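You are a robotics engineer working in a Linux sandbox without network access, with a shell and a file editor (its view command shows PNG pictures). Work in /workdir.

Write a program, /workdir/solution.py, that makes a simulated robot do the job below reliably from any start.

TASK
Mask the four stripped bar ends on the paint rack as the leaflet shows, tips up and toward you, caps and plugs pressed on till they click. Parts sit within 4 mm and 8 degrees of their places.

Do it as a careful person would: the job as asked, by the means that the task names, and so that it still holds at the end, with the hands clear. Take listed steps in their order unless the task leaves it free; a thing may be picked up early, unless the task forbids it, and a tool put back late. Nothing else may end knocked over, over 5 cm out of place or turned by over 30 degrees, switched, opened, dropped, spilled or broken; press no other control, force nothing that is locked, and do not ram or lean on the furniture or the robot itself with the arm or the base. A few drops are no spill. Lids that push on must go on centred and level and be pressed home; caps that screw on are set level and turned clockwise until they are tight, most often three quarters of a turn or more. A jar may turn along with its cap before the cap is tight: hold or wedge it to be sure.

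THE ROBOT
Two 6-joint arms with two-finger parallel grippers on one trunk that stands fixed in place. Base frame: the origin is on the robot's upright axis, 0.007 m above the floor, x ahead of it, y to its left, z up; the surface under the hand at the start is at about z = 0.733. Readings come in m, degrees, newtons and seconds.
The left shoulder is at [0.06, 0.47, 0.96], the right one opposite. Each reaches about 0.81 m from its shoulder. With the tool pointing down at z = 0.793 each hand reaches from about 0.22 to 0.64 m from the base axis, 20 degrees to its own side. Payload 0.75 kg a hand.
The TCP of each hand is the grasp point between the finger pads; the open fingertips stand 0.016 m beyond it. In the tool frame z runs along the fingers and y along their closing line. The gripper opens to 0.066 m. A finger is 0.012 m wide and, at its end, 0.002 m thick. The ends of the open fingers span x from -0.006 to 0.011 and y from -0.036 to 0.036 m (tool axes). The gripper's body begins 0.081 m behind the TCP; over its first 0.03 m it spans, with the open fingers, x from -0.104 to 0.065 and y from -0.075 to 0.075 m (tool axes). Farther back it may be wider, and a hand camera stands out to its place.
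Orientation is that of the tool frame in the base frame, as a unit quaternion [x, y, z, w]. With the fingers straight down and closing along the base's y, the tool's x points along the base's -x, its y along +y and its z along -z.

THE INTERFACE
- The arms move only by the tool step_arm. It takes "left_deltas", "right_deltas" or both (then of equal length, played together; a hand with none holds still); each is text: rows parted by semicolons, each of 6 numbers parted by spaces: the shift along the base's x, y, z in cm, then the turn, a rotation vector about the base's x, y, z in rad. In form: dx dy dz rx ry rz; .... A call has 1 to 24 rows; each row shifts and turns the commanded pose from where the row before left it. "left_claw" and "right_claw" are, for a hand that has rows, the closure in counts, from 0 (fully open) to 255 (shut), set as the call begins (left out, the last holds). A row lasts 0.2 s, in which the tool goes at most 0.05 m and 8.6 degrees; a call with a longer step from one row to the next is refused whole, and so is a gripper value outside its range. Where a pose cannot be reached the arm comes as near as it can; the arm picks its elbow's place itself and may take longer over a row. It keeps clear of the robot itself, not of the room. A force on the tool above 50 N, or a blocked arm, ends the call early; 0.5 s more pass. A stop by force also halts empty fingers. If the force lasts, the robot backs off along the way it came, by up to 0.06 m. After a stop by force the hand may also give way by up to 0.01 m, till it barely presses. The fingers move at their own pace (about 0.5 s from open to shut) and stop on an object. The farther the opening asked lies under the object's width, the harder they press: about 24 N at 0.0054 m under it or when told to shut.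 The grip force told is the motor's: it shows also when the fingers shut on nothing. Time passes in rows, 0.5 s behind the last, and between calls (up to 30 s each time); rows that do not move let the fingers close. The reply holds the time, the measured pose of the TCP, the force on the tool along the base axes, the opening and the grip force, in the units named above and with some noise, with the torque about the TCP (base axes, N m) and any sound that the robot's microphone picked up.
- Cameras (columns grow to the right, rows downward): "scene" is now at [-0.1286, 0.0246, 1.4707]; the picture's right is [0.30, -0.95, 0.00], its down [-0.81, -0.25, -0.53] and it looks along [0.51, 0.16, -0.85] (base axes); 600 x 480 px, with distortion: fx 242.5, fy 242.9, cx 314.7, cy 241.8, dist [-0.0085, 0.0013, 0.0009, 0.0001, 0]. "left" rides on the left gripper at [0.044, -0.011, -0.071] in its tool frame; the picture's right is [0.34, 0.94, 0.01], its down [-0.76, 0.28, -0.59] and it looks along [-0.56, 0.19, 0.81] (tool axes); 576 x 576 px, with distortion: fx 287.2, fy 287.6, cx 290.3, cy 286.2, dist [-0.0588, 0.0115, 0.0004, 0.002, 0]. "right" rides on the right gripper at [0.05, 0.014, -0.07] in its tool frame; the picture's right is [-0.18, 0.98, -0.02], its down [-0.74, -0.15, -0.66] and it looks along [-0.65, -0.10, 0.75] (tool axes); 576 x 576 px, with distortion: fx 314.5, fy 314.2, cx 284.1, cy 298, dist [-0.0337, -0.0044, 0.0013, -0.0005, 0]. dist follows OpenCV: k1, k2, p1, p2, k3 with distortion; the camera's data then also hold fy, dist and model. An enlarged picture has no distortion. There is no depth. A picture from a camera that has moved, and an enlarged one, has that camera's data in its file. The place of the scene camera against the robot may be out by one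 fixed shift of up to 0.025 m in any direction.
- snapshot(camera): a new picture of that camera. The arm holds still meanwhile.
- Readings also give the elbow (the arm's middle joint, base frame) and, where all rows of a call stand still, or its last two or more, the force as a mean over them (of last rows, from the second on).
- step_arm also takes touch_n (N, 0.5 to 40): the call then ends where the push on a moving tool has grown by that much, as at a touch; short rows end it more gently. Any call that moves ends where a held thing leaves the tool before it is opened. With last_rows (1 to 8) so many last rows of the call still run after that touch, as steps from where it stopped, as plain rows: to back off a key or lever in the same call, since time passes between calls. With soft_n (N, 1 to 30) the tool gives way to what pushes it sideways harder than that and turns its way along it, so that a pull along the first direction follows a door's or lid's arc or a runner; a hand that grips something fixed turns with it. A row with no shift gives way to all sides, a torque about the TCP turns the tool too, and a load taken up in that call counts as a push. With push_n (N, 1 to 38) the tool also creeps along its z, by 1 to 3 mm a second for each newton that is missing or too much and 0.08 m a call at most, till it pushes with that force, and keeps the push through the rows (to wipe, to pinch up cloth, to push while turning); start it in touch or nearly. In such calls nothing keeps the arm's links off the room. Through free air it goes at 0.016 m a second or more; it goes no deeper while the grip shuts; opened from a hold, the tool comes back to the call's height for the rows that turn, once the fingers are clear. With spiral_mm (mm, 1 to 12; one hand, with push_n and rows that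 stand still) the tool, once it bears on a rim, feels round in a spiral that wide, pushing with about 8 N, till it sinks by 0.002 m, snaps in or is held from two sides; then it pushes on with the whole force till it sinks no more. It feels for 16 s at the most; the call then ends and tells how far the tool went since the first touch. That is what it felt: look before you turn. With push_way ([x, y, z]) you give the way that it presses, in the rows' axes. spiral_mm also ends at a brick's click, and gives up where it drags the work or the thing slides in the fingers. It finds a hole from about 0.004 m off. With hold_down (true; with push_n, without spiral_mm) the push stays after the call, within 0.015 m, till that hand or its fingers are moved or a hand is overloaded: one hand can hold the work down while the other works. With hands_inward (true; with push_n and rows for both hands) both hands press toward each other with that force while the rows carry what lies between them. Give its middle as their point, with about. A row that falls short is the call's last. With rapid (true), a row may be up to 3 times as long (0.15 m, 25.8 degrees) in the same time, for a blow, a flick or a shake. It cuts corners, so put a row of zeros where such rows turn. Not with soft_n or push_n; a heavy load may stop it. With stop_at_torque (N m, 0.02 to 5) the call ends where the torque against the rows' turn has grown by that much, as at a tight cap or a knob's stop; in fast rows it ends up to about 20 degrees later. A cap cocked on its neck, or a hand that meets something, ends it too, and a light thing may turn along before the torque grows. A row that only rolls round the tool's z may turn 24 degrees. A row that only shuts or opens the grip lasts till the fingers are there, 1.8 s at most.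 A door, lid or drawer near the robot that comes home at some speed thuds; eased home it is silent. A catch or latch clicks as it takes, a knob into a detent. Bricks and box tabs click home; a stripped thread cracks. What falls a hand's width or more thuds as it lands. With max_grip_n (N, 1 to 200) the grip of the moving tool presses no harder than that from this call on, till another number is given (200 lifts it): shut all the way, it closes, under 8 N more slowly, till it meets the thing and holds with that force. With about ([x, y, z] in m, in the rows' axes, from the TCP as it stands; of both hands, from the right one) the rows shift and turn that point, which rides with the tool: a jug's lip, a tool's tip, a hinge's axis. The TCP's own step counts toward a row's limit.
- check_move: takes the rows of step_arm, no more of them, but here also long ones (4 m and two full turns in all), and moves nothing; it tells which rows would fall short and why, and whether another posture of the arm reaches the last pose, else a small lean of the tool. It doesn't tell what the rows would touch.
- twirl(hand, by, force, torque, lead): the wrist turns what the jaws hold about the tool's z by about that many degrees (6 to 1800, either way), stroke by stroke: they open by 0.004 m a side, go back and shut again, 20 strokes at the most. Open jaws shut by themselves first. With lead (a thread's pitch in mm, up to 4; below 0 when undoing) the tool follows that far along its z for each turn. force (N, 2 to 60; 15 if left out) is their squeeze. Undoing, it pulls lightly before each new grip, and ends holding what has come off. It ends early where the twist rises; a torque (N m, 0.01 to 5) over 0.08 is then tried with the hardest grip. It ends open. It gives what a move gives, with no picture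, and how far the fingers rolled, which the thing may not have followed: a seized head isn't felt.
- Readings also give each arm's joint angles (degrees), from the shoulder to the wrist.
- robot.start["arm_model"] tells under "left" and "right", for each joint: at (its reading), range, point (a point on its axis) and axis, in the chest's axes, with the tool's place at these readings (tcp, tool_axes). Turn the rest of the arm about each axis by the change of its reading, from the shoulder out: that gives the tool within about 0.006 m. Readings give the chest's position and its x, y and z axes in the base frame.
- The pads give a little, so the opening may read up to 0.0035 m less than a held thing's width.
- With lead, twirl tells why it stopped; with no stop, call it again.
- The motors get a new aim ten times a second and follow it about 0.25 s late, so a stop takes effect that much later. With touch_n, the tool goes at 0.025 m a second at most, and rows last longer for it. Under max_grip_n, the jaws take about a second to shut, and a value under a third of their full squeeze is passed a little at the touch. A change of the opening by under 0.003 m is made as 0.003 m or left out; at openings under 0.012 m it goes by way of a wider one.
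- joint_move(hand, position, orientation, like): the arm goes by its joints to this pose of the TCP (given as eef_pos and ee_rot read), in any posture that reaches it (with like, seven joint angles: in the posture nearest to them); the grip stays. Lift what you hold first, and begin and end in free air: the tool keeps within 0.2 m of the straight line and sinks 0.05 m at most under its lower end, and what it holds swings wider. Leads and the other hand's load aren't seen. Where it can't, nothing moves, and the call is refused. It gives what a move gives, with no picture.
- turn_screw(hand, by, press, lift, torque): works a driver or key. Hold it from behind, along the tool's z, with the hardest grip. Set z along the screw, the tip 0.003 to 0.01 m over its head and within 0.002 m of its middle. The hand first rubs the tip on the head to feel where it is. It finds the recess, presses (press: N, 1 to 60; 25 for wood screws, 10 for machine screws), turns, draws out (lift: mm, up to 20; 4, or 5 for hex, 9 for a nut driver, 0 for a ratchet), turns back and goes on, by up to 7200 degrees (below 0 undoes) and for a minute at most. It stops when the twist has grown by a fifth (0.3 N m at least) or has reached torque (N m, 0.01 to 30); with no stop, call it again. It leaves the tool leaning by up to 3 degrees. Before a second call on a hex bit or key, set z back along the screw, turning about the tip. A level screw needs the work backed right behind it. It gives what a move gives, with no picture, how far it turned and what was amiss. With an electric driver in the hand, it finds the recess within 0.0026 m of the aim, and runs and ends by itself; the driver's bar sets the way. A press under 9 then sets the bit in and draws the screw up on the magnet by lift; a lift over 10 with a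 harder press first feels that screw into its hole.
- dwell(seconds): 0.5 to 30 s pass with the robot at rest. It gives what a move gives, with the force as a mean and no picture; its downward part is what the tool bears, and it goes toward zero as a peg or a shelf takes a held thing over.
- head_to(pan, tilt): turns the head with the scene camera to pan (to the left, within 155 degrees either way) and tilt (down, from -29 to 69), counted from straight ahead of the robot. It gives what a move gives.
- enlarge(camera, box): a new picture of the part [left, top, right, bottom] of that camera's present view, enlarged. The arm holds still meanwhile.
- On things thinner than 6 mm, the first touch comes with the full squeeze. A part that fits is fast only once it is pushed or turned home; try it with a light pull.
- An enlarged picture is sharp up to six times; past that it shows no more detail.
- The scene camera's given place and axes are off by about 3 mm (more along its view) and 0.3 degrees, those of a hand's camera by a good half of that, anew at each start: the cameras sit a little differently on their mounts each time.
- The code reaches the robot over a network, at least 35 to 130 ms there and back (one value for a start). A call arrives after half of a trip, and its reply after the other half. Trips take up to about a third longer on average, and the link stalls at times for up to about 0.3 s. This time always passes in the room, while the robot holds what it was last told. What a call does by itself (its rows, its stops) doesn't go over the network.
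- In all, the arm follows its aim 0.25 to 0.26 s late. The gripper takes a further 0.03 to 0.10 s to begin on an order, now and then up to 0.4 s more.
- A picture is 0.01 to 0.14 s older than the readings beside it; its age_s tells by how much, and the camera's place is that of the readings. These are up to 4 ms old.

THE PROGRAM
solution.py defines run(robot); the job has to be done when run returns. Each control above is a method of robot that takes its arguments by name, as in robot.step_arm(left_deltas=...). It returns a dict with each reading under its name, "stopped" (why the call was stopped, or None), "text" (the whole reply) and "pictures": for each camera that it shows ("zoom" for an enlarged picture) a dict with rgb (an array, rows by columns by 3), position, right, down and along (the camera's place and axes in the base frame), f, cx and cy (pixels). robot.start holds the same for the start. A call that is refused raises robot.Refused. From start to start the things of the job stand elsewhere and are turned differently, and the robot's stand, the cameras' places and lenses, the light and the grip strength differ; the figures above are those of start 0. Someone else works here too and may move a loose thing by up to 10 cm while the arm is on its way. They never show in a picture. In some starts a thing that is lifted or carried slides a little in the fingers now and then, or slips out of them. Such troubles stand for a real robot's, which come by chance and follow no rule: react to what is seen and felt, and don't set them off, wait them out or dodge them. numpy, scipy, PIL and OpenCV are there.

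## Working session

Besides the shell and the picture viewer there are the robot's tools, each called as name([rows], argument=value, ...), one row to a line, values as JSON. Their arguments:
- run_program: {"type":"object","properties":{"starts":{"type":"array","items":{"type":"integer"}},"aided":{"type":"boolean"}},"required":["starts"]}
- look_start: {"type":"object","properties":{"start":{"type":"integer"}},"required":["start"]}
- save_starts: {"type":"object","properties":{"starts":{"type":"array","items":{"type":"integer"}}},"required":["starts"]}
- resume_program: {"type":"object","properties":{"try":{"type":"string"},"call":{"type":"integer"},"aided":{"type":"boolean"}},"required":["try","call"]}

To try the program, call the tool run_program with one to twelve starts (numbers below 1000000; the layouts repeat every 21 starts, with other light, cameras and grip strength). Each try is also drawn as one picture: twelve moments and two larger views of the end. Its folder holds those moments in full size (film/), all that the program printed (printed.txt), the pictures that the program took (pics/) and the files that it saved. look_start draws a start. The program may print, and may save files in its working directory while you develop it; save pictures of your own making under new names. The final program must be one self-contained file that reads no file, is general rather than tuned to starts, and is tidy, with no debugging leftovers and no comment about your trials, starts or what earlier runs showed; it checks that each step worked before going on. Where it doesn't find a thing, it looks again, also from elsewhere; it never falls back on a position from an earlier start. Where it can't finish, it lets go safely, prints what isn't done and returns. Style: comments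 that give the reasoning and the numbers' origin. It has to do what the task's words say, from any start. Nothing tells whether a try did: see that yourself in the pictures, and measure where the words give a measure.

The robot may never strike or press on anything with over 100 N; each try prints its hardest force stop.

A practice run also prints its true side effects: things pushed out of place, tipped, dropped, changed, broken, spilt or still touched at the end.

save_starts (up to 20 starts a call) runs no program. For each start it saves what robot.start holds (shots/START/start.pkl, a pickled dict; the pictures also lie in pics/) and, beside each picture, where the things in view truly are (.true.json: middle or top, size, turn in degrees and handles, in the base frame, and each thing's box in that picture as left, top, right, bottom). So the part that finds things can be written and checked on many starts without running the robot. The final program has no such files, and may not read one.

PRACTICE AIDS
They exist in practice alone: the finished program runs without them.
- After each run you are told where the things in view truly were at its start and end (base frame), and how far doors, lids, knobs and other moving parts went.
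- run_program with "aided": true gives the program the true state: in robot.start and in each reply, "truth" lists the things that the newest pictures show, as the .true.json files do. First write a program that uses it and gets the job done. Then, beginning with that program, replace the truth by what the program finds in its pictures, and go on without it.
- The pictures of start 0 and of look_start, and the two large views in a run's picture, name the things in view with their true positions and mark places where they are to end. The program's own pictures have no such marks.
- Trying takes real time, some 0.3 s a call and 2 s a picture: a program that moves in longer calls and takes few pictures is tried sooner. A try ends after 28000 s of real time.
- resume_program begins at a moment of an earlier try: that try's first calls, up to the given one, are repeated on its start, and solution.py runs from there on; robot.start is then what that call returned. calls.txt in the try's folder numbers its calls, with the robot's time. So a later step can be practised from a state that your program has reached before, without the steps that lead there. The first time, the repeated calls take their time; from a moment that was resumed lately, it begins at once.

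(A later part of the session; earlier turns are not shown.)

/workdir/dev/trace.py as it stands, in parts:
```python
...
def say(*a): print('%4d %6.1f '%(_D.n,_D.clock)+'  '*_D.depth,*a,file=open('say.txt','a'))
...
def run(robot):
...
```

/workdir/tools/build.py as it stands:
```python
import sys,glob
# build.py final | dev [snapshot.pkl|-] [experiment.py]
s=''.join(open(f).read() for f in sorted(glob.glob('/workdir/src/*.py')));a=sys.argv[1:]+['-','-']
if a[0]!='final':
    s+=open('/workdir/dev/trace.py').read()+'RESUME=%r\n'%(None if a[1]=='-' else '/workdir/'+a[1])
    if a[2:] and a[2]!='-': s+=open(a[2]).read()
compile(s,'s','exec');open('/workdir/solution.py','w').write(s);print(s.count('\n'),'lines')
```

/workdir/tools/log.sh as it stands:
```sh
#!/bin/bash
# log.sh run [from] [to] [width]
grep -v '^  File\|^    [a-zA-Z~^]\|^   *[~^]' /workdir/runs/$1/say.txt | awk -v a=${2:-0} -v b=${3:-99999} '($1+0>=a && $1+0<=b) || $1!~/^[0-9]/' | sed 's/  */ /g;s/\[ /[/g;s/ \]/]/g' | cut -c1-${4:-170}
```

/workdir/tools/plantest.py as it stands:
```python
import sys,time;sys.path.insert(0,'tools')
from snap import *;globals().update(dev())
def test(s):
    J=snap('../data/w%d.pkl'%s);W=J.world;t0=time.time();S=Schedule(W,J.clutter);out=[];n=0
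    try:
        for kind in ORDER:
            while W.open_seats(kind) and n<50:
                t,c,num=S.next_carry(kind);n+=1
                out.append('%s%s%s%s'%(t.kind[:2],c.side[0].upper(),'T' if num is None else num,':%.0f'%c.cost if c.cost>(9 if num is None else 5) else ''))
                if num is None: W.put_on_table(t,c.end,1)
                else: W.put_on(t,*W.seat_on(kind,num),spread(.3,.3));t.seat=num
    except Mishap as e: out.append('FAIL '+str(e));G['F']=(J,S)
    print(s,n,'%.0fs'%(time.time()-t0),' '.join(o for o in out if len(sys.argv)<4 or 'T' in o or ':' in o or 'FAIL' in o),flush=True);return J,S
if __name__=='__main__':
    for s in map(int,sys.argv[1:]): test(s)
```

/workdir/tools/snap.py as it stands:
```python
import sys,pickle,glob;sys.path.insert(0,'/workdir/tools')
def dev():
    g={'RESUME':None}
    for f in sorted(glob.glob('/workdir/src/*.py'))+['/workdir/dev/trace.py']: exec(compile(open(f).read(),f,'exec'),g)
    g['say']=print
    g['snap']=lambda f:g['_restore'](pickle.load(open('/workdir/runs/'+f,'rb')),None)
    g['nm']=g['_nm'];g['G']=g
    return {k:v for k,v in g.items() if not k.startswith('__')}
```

View /workdir/data/top0.jpg

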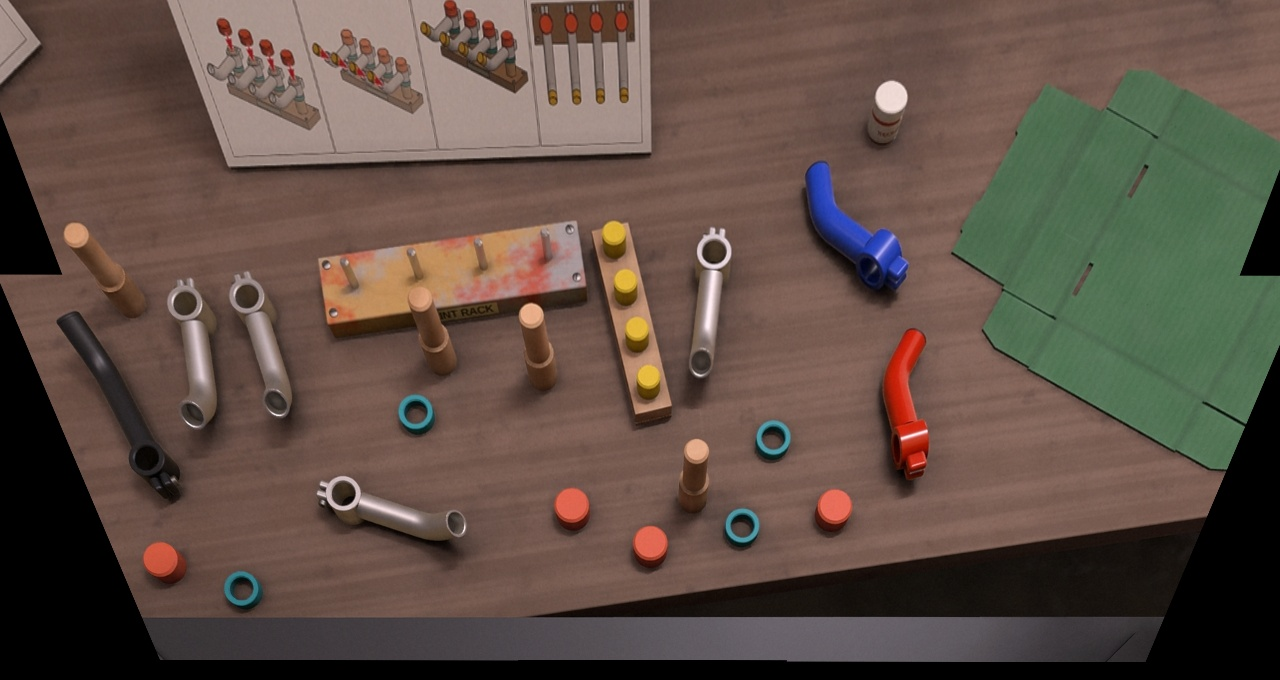

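```bash
cd /workdir && export OMP_NUM_THREADS=1; tools/log.sh mock0 0 290 200 | grep -B4 MISHAP | cut -c1-160 | head -24; (timeout 500 python tools/mock.py 0 2>&1 | tail -4; timeout 400 python tools/mock.py 12 2>&1 | tail -4; python tools/plantest.py 0 1 2 3 4 5 6 7) & python tools/plantest.py 8 10 11 12 13 14 15 16 17 18 19; wait
```

```text
 139 206.3 settle 1 [0. 0.1 0.1] [0.1 -0. 0.] q [-26. 19. 140. -1. 37. -1.]
 140 207.2 grip 0.3 F [0 0 0] w 8.4/10.0
 141 208.1 grip 16.3 F [0 0 0] w 16.3/0.0
 142 210.4 line [0.2463 0.3786 0.7981] [-0. 0. -0.] [0. -0. 0.] F [0 0 0] w 16.3/0.0
 142 210.4 MISHAP the fingers missed the collar
--
 287 402.7 grip 32.6 F [0 0 0] w 32.6/0.0
 288 405.2 line [0.4966 0.0747 0.8665] [-0. -0. 0.3] [-0. -0. 0.] F [0 0 0] w 32.6/0.0
 289 405.2 see right plug1:87/0 plug0:87/0 bar1:93/0 spindle2:91/0 spindle3:90/0 holder3:98/0 rack2:98/0 collar0:93/0 collar3:96/0 wob [0. 0. 0.] [0. -0. -0.]
 289 405.2 sight bar3 None None
 289 405.2 MISHAP the bar doesn't show on its seat
8 24 29s coRT caLT baLT plLT
10 22 9s baLT plLT
11 22 9s plLT plLT
12 22 13s caRT baLT
13 20 6s 
mock 0 calls 523 73s mounted 20 snapped 8 skew [0.4, -0.1, 0.0, 0.6] hits [('cap2', 324), ('cap1', 356), ('holder3', 392), ('holder3', 415), ('holder3', 442), ('holder3', 465), ('collar0', 511), ('spindle1', 511), ('plug3', 511)]
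14 21 8s plRT
15 20 10s 
16 20 25s plL2:5
17 20 8s 
18 21 12s caLT
mock 12 calls 563 68s mounted 20 snapped 8 skew [0.6, 0.7, -0.4, 0.9] hits [('cap2', 333), ('cap1', 391), ('holder3', 429), ('holder3', 453), ('holder3', 477), ('holder3', 501), ('collar3', 550), ('plug1', 550), ('spindle0', 550)]
19 22 32s baRT caRT
0 20 23s plR1:5
1 21 5s baRT plL2:5
2 20 8s 
3 23 11s caRT baLT caLT
4 22 61s caRT baL3:6 baLT caR3:6
5 22 11s baR0:5 caR0:6 plRT plRT
6 22 32s caRT baLT
7 22 14s caRT plLT
```

```bash
cd /workdir && python tools/build.py dev && cat > tools/brief.py <<'E'
# brief.py run... : one line per op (only the unusual ones unless -v)
import sys,re
V='-v' in sys.argv
for r in [a for a in sys.argv[1:] if a!='-v']:
    L=[re.sub(' +',' ',l.strip()) for l in open('/workdir/runs/%s/say.txt'%r)];out=[];slides=0;cur=''
    for l in L:
        p=l.split(' ',2)
        if len(p)<3 or not p[0].isdigit():
            if 'Error' in l: out.append(l[:100])
            continue
        n,t=p[0],p[2]
        if t.startswith('PLAN'): cur=t[6:].split(',')[0];slides=0;V and out.append('\n'+n+':'+cur)
        elif t.startswith('slide'):
            slides+=1
            if slides>1: out.append('%s:retry-%s'%(n,cur))
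        elif t.startswith('MISHAP'): out.append('%s:[%s %s]'%(n,cur,t[7:90]))
        elif t.startswith(('press','reseat','drag')): slides=-9;cur=t.split()[1];(V or not t.startswith('press cap')) and out.append(n+':'+t.replace(' ','-'))
        elif t.startswith('!!') and (V or "None ['heard: snap']" not in t): out.append(n+':'+(t[3:110] if t[3:7]!='None' else t[9:70]))
        elif t.startswith('END'): out.append('%s/%ss %s'%(n,p[1],t))
    print(r,' '.join(out))
E
free -m
```

```text
2223 lines
               total        used        free      shared  buff/cache   available
Mem:            3983         358        3514          13         337        3625
Swap:              0           0           0
```

run_program(starts=[0,1,2,4,5,6,7,8])

```text
start 0: the program ran to its end; ended at 265 s after 169 calls; force stops 0; side effects: none; picture: runs/020_start0/film.png
truly, at the start (base frame, m): wooden spindle middle [0.477, 0.197, 0.77], turned -17.0 degrees; masking collar middle [0.247, 0.393, 0.738], turned 27.0 degrees; stripped bar end middle [0.471, 0.433, 0.755], turned -172.0 degrees; wooden spindle middle [0.535, 0.507, 0.77], turned -45.0 degrees; masking collar middle [0.309, -0.102, 0.738], turned -66.0 degrees; stripped bar end middle [0.479, 0.366, 0.755], turned -163.0 degrees; wooden spindle middle [0.462, 0.096, 0.77], turned 179.0 degrees; masking collar middle [0.421, 0.221, 0.738], turned 52.0 degrees; stripped bar end middle [0.318, 0.243, 0.755], turned -107.0 degrees; wooden spindle middle [0.34, -0.053, 0.77], turned -74.0 degrees; masking collar middle [0.396, -0.133, 0.738], turned -38.0 degrees; stripped bar end middle [0.52, -0.068, 0.755], turned 174.0 degrees; masking cap middle [0.273, 0.47, 0.741], turned 168.0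 degrees; masking plug middle [0.576, 0.023, 0.752], turned -91.0 degrees; masking cap middle [0.289, -0.011, 0.741], turned 15.0 degrees; masking plug middle [0.53, 0.012, 0.752], turned 173.0 degrees
truly, at the end (base frame, m): wooden spindle middle [0.537, 0.277, 0.788], turned -3.0 degrees; masking collar middle [0.247, 0.393, 0.738], turned 27.0 degrees; stripped bar end middle [0.471, 0.433, 0.755], turned -172.0 degrees; wooden spindle middle [0.546, 0.214, 0.788], turned -80.0 degrees; masking collar middle [0.309, -0.102, 0.738], turned -66.0 degrees; stripped bar end middle [0.479, 0.366, 0.755], turned -163.0 degrees; wooden spindle middle [0.556, 0.151, 0.788], turned -180.0 degrees; masking collar middle [0.548, 0.213, 0.824], turned 36.0 degrees; stripped bar end middle [0.318, 0.243, 0.755], turned -107.0 degrees; wooden spindle middle [0.565, 0.088, 0.788], turned -53.0 degrees; masking collar middle [0.396, -0.133, 0.738], turned -38.0 degrees; stripped bar end middle [0.52, -0.068, 0.755], turned 174.0 degrees; masking cap middle [0.273, 0.47, 0.741], turned 168.0 degrees; masking plug middle [0.576, 0.023, 0.752], turned -91.0 degrees; masking cap middle [0.289, -0.011, 0.741], turned 15.0 degrees; masking plug middle [0.53, 0.012, 0.752], turned 173.0 degrees
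Trying again: the collar doesn't show on its seat
    ~^^^^^^^^^^^^^
  File "solution.py", line 2090, in recover
    self.take_stock()
    ~~~~~~~~~~~~~~~^^
  File "solution.py", line 2148, in g
    try: r=f(self,*a,**k)
           ~^^^^^^^^^^^^^
  File "solution.py", line 1849, in take_stock
    raise RuntimeError("missing")
RuntimeError: missing

start 1: the program ran to its end; ended at 702 s after 421 calls; force stops 0; side effects: none; picture: runs/020_start1/film.png
truly, at the start (base frame, m): wooden spindle middle [0.621, 0.413, 0.775], turned -107.0 degrees; masking collar middle [0.493, 0.056, 0.745], turned 154.0 degrees; stripped bar end middle [0.471, 0.345, 0.761], turned 175.0 degrees; wooden spindle middle [0.475, 0.199, 0.775], turned -11.0 degrees; masking collar middle [0.369, -0.152, 0.745], turned -90.0 degrees; stripped bar end middle [0.276, 0.138, 0.761], turned -95.0 degrees; wooden spindle middle [0.416, -0.243, 0.775], turned -38.0 degrees; masking collar middle [0.323, -0.2, 0.745], turned -65.0 degrees; stripped bar end middle [0.499, 0.275, 0.761], turned 17.0 degrees; wooden spindle middle [0.348, 0.136, 0.775], turned 141.0 degrees; masking collar middle [0.406, 0.092, 0.745], turned -89.0 degrees; stripped bar end middle [0.537, -0.049, 0.761], turned -8.0 degrees; masking cap middle [0.359, 0.265, 0.749], turned 95.0 degrees; masking plug middle [0.578, -0.117, 0.758], turned -131.0 degrees; masking cap middle [0.296, 0.358, 0.749], turned 90.0 degrees; masking plug middle [0.536, -0.127, 0.758], turned -36.0 degrees
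truly, at the end (base frame, m): wooden spindle middle [0.563, 0.083, 0.792], turned -162.0 degrees; masking collar middle [0.558, 0.141, 0.791], turned 158.0 degrees; stripped bar end middle [0.511, 0.197, 0.813], turned -175.0 degrees; wooden spindle middle [0.558, 0.141, 0.792], turned -7.0 degrees; stripped bar end middle [0.521, 0.08, 0.813], turned -175.0 degrees; wooden spindle middle [0.568, 0.026, 0.792], turned 139.0 degrees; masking collar middle [0.568, 0.026, 0.79], turned -18.0 degrees; stripped bar end middle [0.516, 0.137, 0.813], turned -175.0 degrees; wooden spindle middle [0.552, 0.199, 0.792], turned 159.0 degrees; masking collar middle [0.553, 0.2, 0.791], turned -79.0 degrees; stripped bar end middle [0.496, -0.048, 0.755], turned 48.0 degrees; masking cap middle [0.359, 0.265, 0.749], turned 95.0 degrees; masking plug middle [0.578, -0.117, 0.758], turned -131.0 degrees; masking cap middle [0.296, 0.358, 0.749], turned 90.0 degrees; masking plug middle [0.536, -0.127, 0.758], turned -36.0 degrees; masking cap middle [0.344, 0.023, 0.749], turned -72.0 degrees
Trying again: the bar doesn't show on its seat
Trying again: the bar isn't where it was
    ~^^^^^^^^^^^^^
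  File "solution.py", line 2090, in recover
    self.take_stock()
    ~~~~~~~~~~~~~~~^^
  File "solution.py", line 2148, in g
    try: r=f(self,*a,**k)
           ~^^^^^^^^^^^^^
  File "solution.py", line 1849, in take_stock
    raise RuntimeError("missing")
RuntimeError: missing

start 2: the program ran to its end; ended at 473 s after 319 calls; force stops 0; side effects: none; picture: runs/020_start2/film.png
truly, at the start (base frame, m): wooden spindle middle [0.314, 0.245, 0.77], turned 38.0 degrees; masking collar middle [0.529, -0.008, 0.741], turned 127.0 degrees; stripped bar end middle [0.56, 0.305, 0.756], turned -171.0 degrees; wooden spindle middle [0.698, 0.301, 0.77], turned 176.0 degrees; masking collar middle [0.366, -0.164, 0.741], turned 105.0 degrees; stripped bar end middle [0.572, 0.209, 0.756], turned -179.0 degrees; wooden spindle middle [0.347, -0.265, 0.77], turned 69.0 degrees; masking collar middle [0.462, -0.262, 0.741], turned -163.0 degrees; stripped bar end middle [0.581, -0.146, 0.756], turned 169.0 degrees; wooden spindle middle [0.463, -0.197, 0.77], turned 145.0 degrees; masking collar middle [0.561, 0.148, 0.741], turned -79.0 degrees; stripped bar end middle [0.591, -0.223, 0.756], turned 176.0 degrees; masking cap middle [0.445, 0.06, 0.744], turned -155.0 degrees; masking plug middle [0.334, 0.098, 0.754], turned 4.0 degrees; masking cap middle [0.547, -0.066, 0.744], turned -37.0 degrees; masking plug middle [0.345, 0.056, 0.754], turned -92.0 degrees
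truly, at the end (base frame, m): wooden spindle middle [0.621, 0.076, 0.787], turned -122.0 degrees; masking collar middle [0.62, 0.076, 0.785], turned 125.0 degrees; stripped bar end middle [0.56, 0.305, 0.756], turned -171.0 degrees; wooden spindle middle [0.616, 0.134, 0.787], turned 156.0 degrees; masking collar middle [0.626, 0.021, 0.819], turned 119.0 degrees; stripped bar end middle [0.572, 0.209, 0.756], turned -179.0 degrees; wooden spindle middle [0.629, -0.039, 0.787], turned -141.0 degrees; masking collar middle [0.629, -0.039, 0.785], turned -163.0 degrees; stripped bar end middle [0.581, -0.146, 0.756], turned 169.0 degrees; wooden spindle middle [0.624, 0.019, 0.787], turned 132.0 degrees; masking collar middle [0.616, 0.134, 0.785], turned -102.0 degrees; stripped bar end middle [0.591, -0.223, 0.756], turned 176.0 degrees; masking cap middle [0.445, 0.06, 0.744], turned -155.0 degrees; masking plug middle [0.334, 0.098, 0.754], turned 4.0 degrees; masking cap middle [0.547, -0.066, 0.744], turned -37.0 degrees; masking plug middle [0.345, 0.056, 0.754], turned -92.0 degrees
Trying again: the collar doesn't show on its seat
Trying again: there is no way to carry a collar to its place
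Trying again: there is no way to carry a collar to its place
Trying again: there is no way to carry a collar to its place
Trying again: there is no way to carry a collar to its place
Trying again: there is no way to carry a collar to its place
Trying again: there is no way to carry a collar to its place
Trying again: there is no way to carry a collar to its place

start 4: the program ran to its end; ended at 780 s after 475 calls; force stops 0; side effects: none; picture: runs/020_start4/film.png
truly, at the start (base frame, m): wooden spindle middle [0.466, 0.162, 0.776], turned -73.0 degrees; masking collar middle [0.412, -0.039, 0.746], turned -91.0 degrees; stripped bar end middle [0.576, 0.122, 0.762], turned 152.0 degrees; wooden spindle middle [0.402, 0.171, 0.776], turned 76.0 degrees; masking collar middle [0.48, -0.042, 0.746], turned -133.0 degrees; stripped bar end middle [0.563, 0.028, 0.762], turned 155.0 degrees; wooden spindle middle [0.427, -0.416, 0.776], turned -24.0 degrees; masking collar middle [0.438, -0.229, 0.746], turned 1.0 degrees; stripped bar end middle [0.492, -0.294, 0.762], turned 180.0 degrees; wooden spindle middle [0.426, -0.184, 0.776], turned 21.0 degrees; masking collar middle [0.407, -0.143, 0.746], turned -55.0 degrees; stripped bar end middle [0.472, -0.375, 0.762], turned 166.0 degrees; masking cap middle [0.472, -0.118, 0.749], turned 96.0 degrees; masking plug middle [0.354, 0.044, 0.759], turned 128.0 degrees; masking cap middle [0.314, -0.299, 0.749], turned 33.0 degrees; masking plug middle [0.338, 0.002, 0.759], turned -89.0 degrees
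truly, at the end (base frame, m): wooden spindle middle [0.588, -0.115, 0.794], turned -119.0 degrees; masking collar middle [0.588, -0.115, 0.793], turned -137.0 degrees; stripped bar end middle [0.546, -0.106, 0.816], turned 168.0 degrees; wooden spindle middle [0.599, -0.055, 0.794], turned 79.0 degrees; masking collar middle [0.599, -0.055, 0.793], turned 179.0 degrees; stripped bar end middle [0.552, -0.047, 0.819], turned 175.0 degrees; wooden spindle middle [0.566, -0.233, 0.794], turned -7.0 degrees; masking collar middle [0.565, -0.234, 0.793], turned -21.0 degrees; stripped bar end middle [0.534, -0.166, 0.816], turned 170.0 degrees; wooden spindle middle [0.577, -0.174, 0.794], turned 31.0 degrees; masking collar middle [0.577, -0.174, 0.793], turned -82.0 degrees; stripped bar end middle [0.524, -0.225, 0.817], turned 169.0 degrees; masking cap middle [0.449, -0.42, 0.749], turned -5.0 degrees; masking plug middle [0.354, 0.044, 0.759], turned 128.0 degrees; masking cap middle [0.314, -0.299, 0.749], turned 33.0 degrees; masking plug middle [0.338, 0.002, 0.759], turned -89.0 degrees
Trying again: the bar doesn't show on its seat
Trying again: the cap isn't where it was
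Trying again: there is no way to carry a bar to its place
Trying again: there is no way to carry a bar to its place
Trying again: there is no way to carry a bar to its place
Trying again: there is no way to carry a bar to its place
Trying again: there is no way to carry a bar to its place
Trying again: there is no way to carry a bar to its place

start 5: the program ran to its end; ended at 869 s after 584 calls; force stops 0; side effects: none; picture: runs/020_start5/film.png
truly, at the start (base frame, m): wooden spindle middle [0.329, 0.268, 0.777], turned -139.0 degrees; masking collar middle [0.468, 0.184, 0.747], turned 175.0 degrees; stripped bar end middle [0.559, 0.353, 0.762], turned 179.0 degrees; wooden spindle middle [0.397, 0.426, 0.777], turned 120.0 degrees; masking collar middle [0.541, 0.051, 0.747], turned 153.0 degrees; stripped bar end middle [0.556, 0.28, 0.762], turned 168.0 degrees; wooden spindle middle [0.467, 0.139, 0.777], turned -157.0 degrees; masking collar middle [0.365, -0.127, 0.747], turned -124.0 degrees; stripped bar end middle [0.584, -0.076, 0.762], turned 180.0 degrees; wooden spindle middle [0.454, -0.087, 0.777], turned 42.0 degrees; masking collar middle [0.411, 0.236, 0.747], turned -170.0 degrees; stripped bar end middle [0.427, 0.064, 0.762], turned -90.0 degrees; masking cap middle [0.511, 0.22, 0.75], turned -131.0 degrees; masking plug middle [0.659, -0.126, 0.76], turned -87.0 degrees; masking cap middle [0.566, -0.019, 0.75], turned -41.0 degrees; masking plug middle [0.618, -0.139, 0.76], turned 4.0 degrees
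truly, at the end (base frame, m): wooden spindle middle [0.628, 0.034, 0.794], turned 12.0 degrees; masking collar middle [0.616, 0.209, 0.792], turned 175.0 degrees; stripped bar end middle [0.575, 0.202, 0.815], turned -170.0 degrees; wooden spindle middle [0.62, 0.151, 0.794], turned -171.0 degrees; stripped bar end middle [0.583, 0.091, 0.815], turned -176.0 degrees; wooden spindle middle [0.616, 0.209, 0.794], turned -125.0 degrees; masking collar middle [0.625, 0.093, 0.792], turned -113.0 degrees; stripped bar end middle [0.587, 0.03, 0.815], turned -174.0 degrees; wooden spindle middle [0.624, 0.093, 0.794], turned 46.0 degrees; masking collar middle [0.629, 0.034, 0.793], turned -153.0 degrees; stripped bar end middle [0.579, 0.149, 0.815], turned -176.0 degrees; masking cap middle [0.624, 0.093, 0.827], turned -92.0 degrees; masking plug middle [0.657, -0.127, 0.76], turned -87.0 degrees; masking cap middle [0.627, 0.034, 0.827], turned -69.0 degrees; masking plug middle [0.616, -0.14, 0.76], turned 4.0 degrees; masking cap middle [0.62, 0.151, 0.827], turned -145.0 degrees
Trying again: the plug doesn't show on its seat
    ~^^^^^^^^^^^^^
  File "solution.py", line 2090, in recover
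    self.take_stock()
    ~~~~~~~~~~~~~~~^^
  File "solution.py", line 2148, in g
    try: r=f(self,*a,**k)
           ~^^^^^^^^^^^^^
  File "solution.py", line 1849, in take_stock
    raise RuntimeError("missing")
RuntimeError: missing

start 6: the program ran to its end; ended at 296 s after 173 calls; force stops 0; side effects: none; picture: runs/020_start6/film.png
truly, at the start (base frame, m): wooden spindle middle [0.336, 0.1, 0.78], turned 65.0 degrees; masking collar middle [0.517, -0.122, 0.747], turned -109.0 degrees; stripped bar end middle [0.551, 0.15, 0.765], turned 174.0 degrees; wooden spindle middle [0.423, 0.136, 0.78], turned 173.0 degrees; masking collar middle [0.322, -0.222, 0.747], turned 147.0 degrees; stripped bar end middle [0.573, 0.087, 0.765], turned -177.0 degrees; wooden spindle middle [0.394, -0.189, 0.78], turned 169.0 degrees; masking collar middle [0.321, -0.323, 0.747], turned -79.0 degrees; stripped bar end middle [0.53, -0.26, 0.765], turned 158.0 degrees; wooden spindle middle [0.518, -0.446, 0.78], turned -28.0 degrees; masking collar middle [0.471, -0.057, 0.747], turned -151.0 degrees; stripped bar end middle [0.53, -0.362, 0.765], turned -174.0 degrees; masking cap middle [0.394, 0.033, 0.751], turned 132.0 degrees; masking plug middle [0.297, -0.012, 0.762], turned -94.0 degrees; masking cap middle [0.477, -0.184, 0.751], turned 14.0 degrees; masking plug middle [0.295, -0.06, 0.762], turned -157.0 degrees
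truly, at the end (base frame, m): wooden spindle middle [0.595, -0.064, 0.799], turned 26.0 degrees; masking collar middle [0.587, -0.192, 0.835], turned -118.0 degrees; stripped bar end middle [0.551, 0.15, 0.765], turned 174.0 degrees; wooden spindle middle [0.599, 0.0, 0.799], turned -172.0 degrees; masking collar middle [0.322, -0.222, 0.747], turned 147.0 degrees; stripped bar end middle [0.573, 0.087, 0.765], turned -177.0 degrees; wooden spindle middle [0.587, -0.193, 0.799], turned 157.0 degrees; masking collar middle [0.321, -0.323, 0.747], turned -79.0 degrees; stripped bar end middle [0.53, -0.26, 0.765], turned 158.0 degrees; wooden spindle middle [0.591, -0.129, 0.799], turned 40.0 degrees; masking collar middle [0.471, -0.057, 0.747], turned -151.0 degrees; stripped bar end middle [0.53, -0.362, 0.765], turned -174.0 degrees; masking cap middle [0.394, 0.033, 0.751], turned 132.0 degrees; masking plug middle [0.297, -0.012, 0.762], turned -94.0 degrees; masking cap middle [0.477, -0.184, 0.751], turned 14.0 degrees; masking plug middle [0.295, -0.06, 0.762], turned -157.0 degrees
Trying again: the collar doesn't show on its seat
    ~^^^^^^^^^^^^^
  File "solution.py", line 2090, in recover
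    self.take_stock()
    ~~~~~~~~~~~~~~~^^
  File "solution.py", line 2148, in g
    try: r=f(self,*a,**k)
           ~^^^^^^^^^^^^^
  File "solution.py", line 1849, in take_stock
    raise RuntimeError("missing")
RuntimeError: missing

start 7: the program ran to its end; ended at 1403 s after 860 calls; force stops 0; side effects: none; picture: runs/020_start7/film.png
truly, at the start (base frame, m): wooden spindle middle [0.446, 0.133, 0.769], turned 172.0 degrees; masking collar middle [0.394, -0.039, 0.738], turned -133.0 degrees; stripped bar end middle [0.314, -0.099, 0.754], turned 98.0 degrees; wooden spindle middle [0.652, 0.055, 0.769], turned 56.0 degrees; masking collar middle [0.337, 0.265, 0.738], turned -100.0 degrees; stripped bar end middle [0.557, 0.158, 0.754], turned -175.0 degrees; wooden spindle middle [0.536, 0.111, 0.769], turned -53.0 degrees; masking collar middle [0.415, -0.191, 0.738], turned 60.0 degrees; stripped bar end middle [0.557, -0.19, 0.754], turned 176.0 degrees; wooden spindle middle [0.502, -0.325, 0.769], turned 131.0 degrees; masking collar middle [0.459, -0.092, 0.738], turned 178.0 degrees; stripped bar end middle [0.54, -0.247, 0.754], turned 179.0 degrees; masking cap middle [0.477, 0.015, 0.741], turned -145.0 degrees; masking plug middle [0.494, 0.221, 0.752], turned -68.0 degrees; masking cap middle [0.369, 0.186, 0.741], turned -124.0 degrees; masking plug middle [0.54, 0.219, 0.752], turned 116.0 degrees
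truly, at the end (base frame, m): wooden spindle middle [0.593, -0.048, 0.787], turned 131.0 degrees; masking collar middle [0.598, 0.075, 0.786], turned -135.0 degrees; stripped bar end middle [0.551, 0.015, 0.81], turned 177.0 degrees; wooden spindle middle [0.595, 0.013, 0.787], turned 55.0 degrees; masking collar middle [0.595, 0.013, 0.786], turned -153.0 degrees; stripped bar end middle [0.553, 0.076, 0.81], turned 179.0 degrees; wooden spindle middle [0.597, 0.075, 0.787], turned -73.0 degrees; masking collar middle [0.594, -0.048, 0.786], turned 155.0 degrees; stripped bar end middle [0.55, -0.047, 0.81], turned 179.0 degrees; wooden spindle middle [0.591, -0.11, 0.787], turned -177.0 degrees; masking collar middle [0.591, -0.11, 0.786], turned -166.0 degrees; stripped bar end middle [0.547, -0.108, 0.81], turned 178.0 degrees; masking cap middle [0.592, -0.048, 0.823], turned -77.0 degrees; masking plug middle [0.475, -0.045, 0.824], turned 126.0 degrees; masking cap middle [0.594, 0.013, 0.823], turned -106.0 degrees; masking plug middle [0.473, -0.106, 0.824], turned -133.0 degrees
Trying again: a bar end's mouth doesn't show where it was

start 8: the program ran to its end; ended at 429 s after 241 calls; force stops 0; side effects: the hand isn't clear of mk spindle; picture: runs/020_start8/film.png
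truly, at the start (base frame, m): wooden spindle middle [0.374, -0.019, 0.773], turned 139.0 degrees; masking collar middle [0.63, -0.054, 0.74], turned -25.0 degrees; stripped bar end middle [0.532, 0.158, 0.757], turned 8.0 degrees; wooden spindle middle [0.373, 0.061, 0.773], turned 153.0 degrees; masking collar middle [0.354, 0.105, 0.74], turned -103.0 degrees; stripped bar end middle [0.287, -0.067, 0.757], turned -87.0 degrees; wooden spindle middle [0.465, -0.15, 0.773], turned -60.0 degrees; masking collar middle [0.506, -0.347, 0.74], turned -12.0 degrees; stripped bar end middle [0.543, -0.211, 0.757], turned 177.0 degrees; wooden spindle middle [0.404, -0.33, 0.773], turned 93.0 degrees; masking collar middle [0.484, 0.074, 0.74], turned -145.0 degrees; stripped bar end middle [0.529, -0.275, 0.757], turned -167.0 degrees; masking cap middle [0.306, 0.128, 0.744], turned -16.0 degrees; masking plug middle [0.461, 0.224, 0.755], turned 164.0 degrees; masking cap middle [0.321, 0.234, 0.744], turned -166.0 degrees; masking plug middle [0.508, 0.221, 0.755], turned 110.0 degrees
truly, at the end (base frame, m): wooden spindle middle [0.574, 0.013, 0.791], turned 111.0 degrees; masking collar middle [0.347, -0.237, 0.74], turned -37.0 degrees; stripped bar end middle [0.532, 0.158, 0.757], turned 8.0 degrees; wooden spindle middle [0.572, 0.076, 0.791], turned 145.0 degrees; masking collar middle [0.354, 0.105, 0.74], turned -103.0 degrees; stripped bar end middle [0.287, -0.067, 0.757], turned -87.0 degrees; wooden spindle middle [0.575, -0.051, 0.791], turned -94.0 degrees; masking collar middle [0.506, -0.347, 0.74], turned -12.0 degrees; stripped bar end middle [0.543, -0.211, 0.757], turned 177.0 degrees; wooden spindle middle [0.576, -0.114, 0.791], turned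 150.0 degrees; masking collar middle [0.484, 0.074, 0.74], turned -145.0 degrees; stripped bar end middle [0.529, -0.275, 0.757], turned -167.0 degrees; masking cap middle [0.306, 0.128, 0.744], turned -16.0 degrees; masking plug middle [0.461, 0.224, 0.755], turned 164.0 degrees; masking cap middle [0.321, 0.234, 0.744], turned -166.0 degrees; masking plug middle [0.508, 0.221, 0.755], turned 110.0 degrees
Trying again: the spindle doesn't show on its seat
Trying again: the spindle isn't where it was
Trying again: the spindle isn't where it was
Trying again: the spindle isn't where it was
Trying again: the spindle isn't where it was
Trying again: the spindle isn't where it was
Trying again: the spindle isn't where it was
Trying again: the spindle isn't where it was
```

```bash
cd /workdir && ls && wc -l src/*.py dev/*.py tools/*.py
```

```text
data
dev
pics
runs
shots
solution.py
src
start0
tmp
tools
   114 src/a_base.py
   159 src/b_shape.py
    81 src/c_robot.py
   174 src/d_picture.py
   370 src/e_world.py
   179 src/f_search.py
   409 src/g_plan.py
   195 src/h_arm.py
   431 src/i_job.py
    46 dev/ctl.py
    55 dev/kin.py
   110 dev/trace.py
    31 tools/boxfit.py
    20 tools/brief.py
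     7 tools/build.py
     8 tools/ed.py
    41 tools/errfit.py
    22 tools/jointfit.py
     6 tools/lib.py
   101 tools/mock.py
    12 tools/mont.py
    15 tools/plantest.py
    25 tools/rect.py
    72 tools/sfm.py
    84 tools/shapefit.py
     8 tools/snap.py
    20 tools/util.py
    21 tools/worlds.py
  2816 total
```

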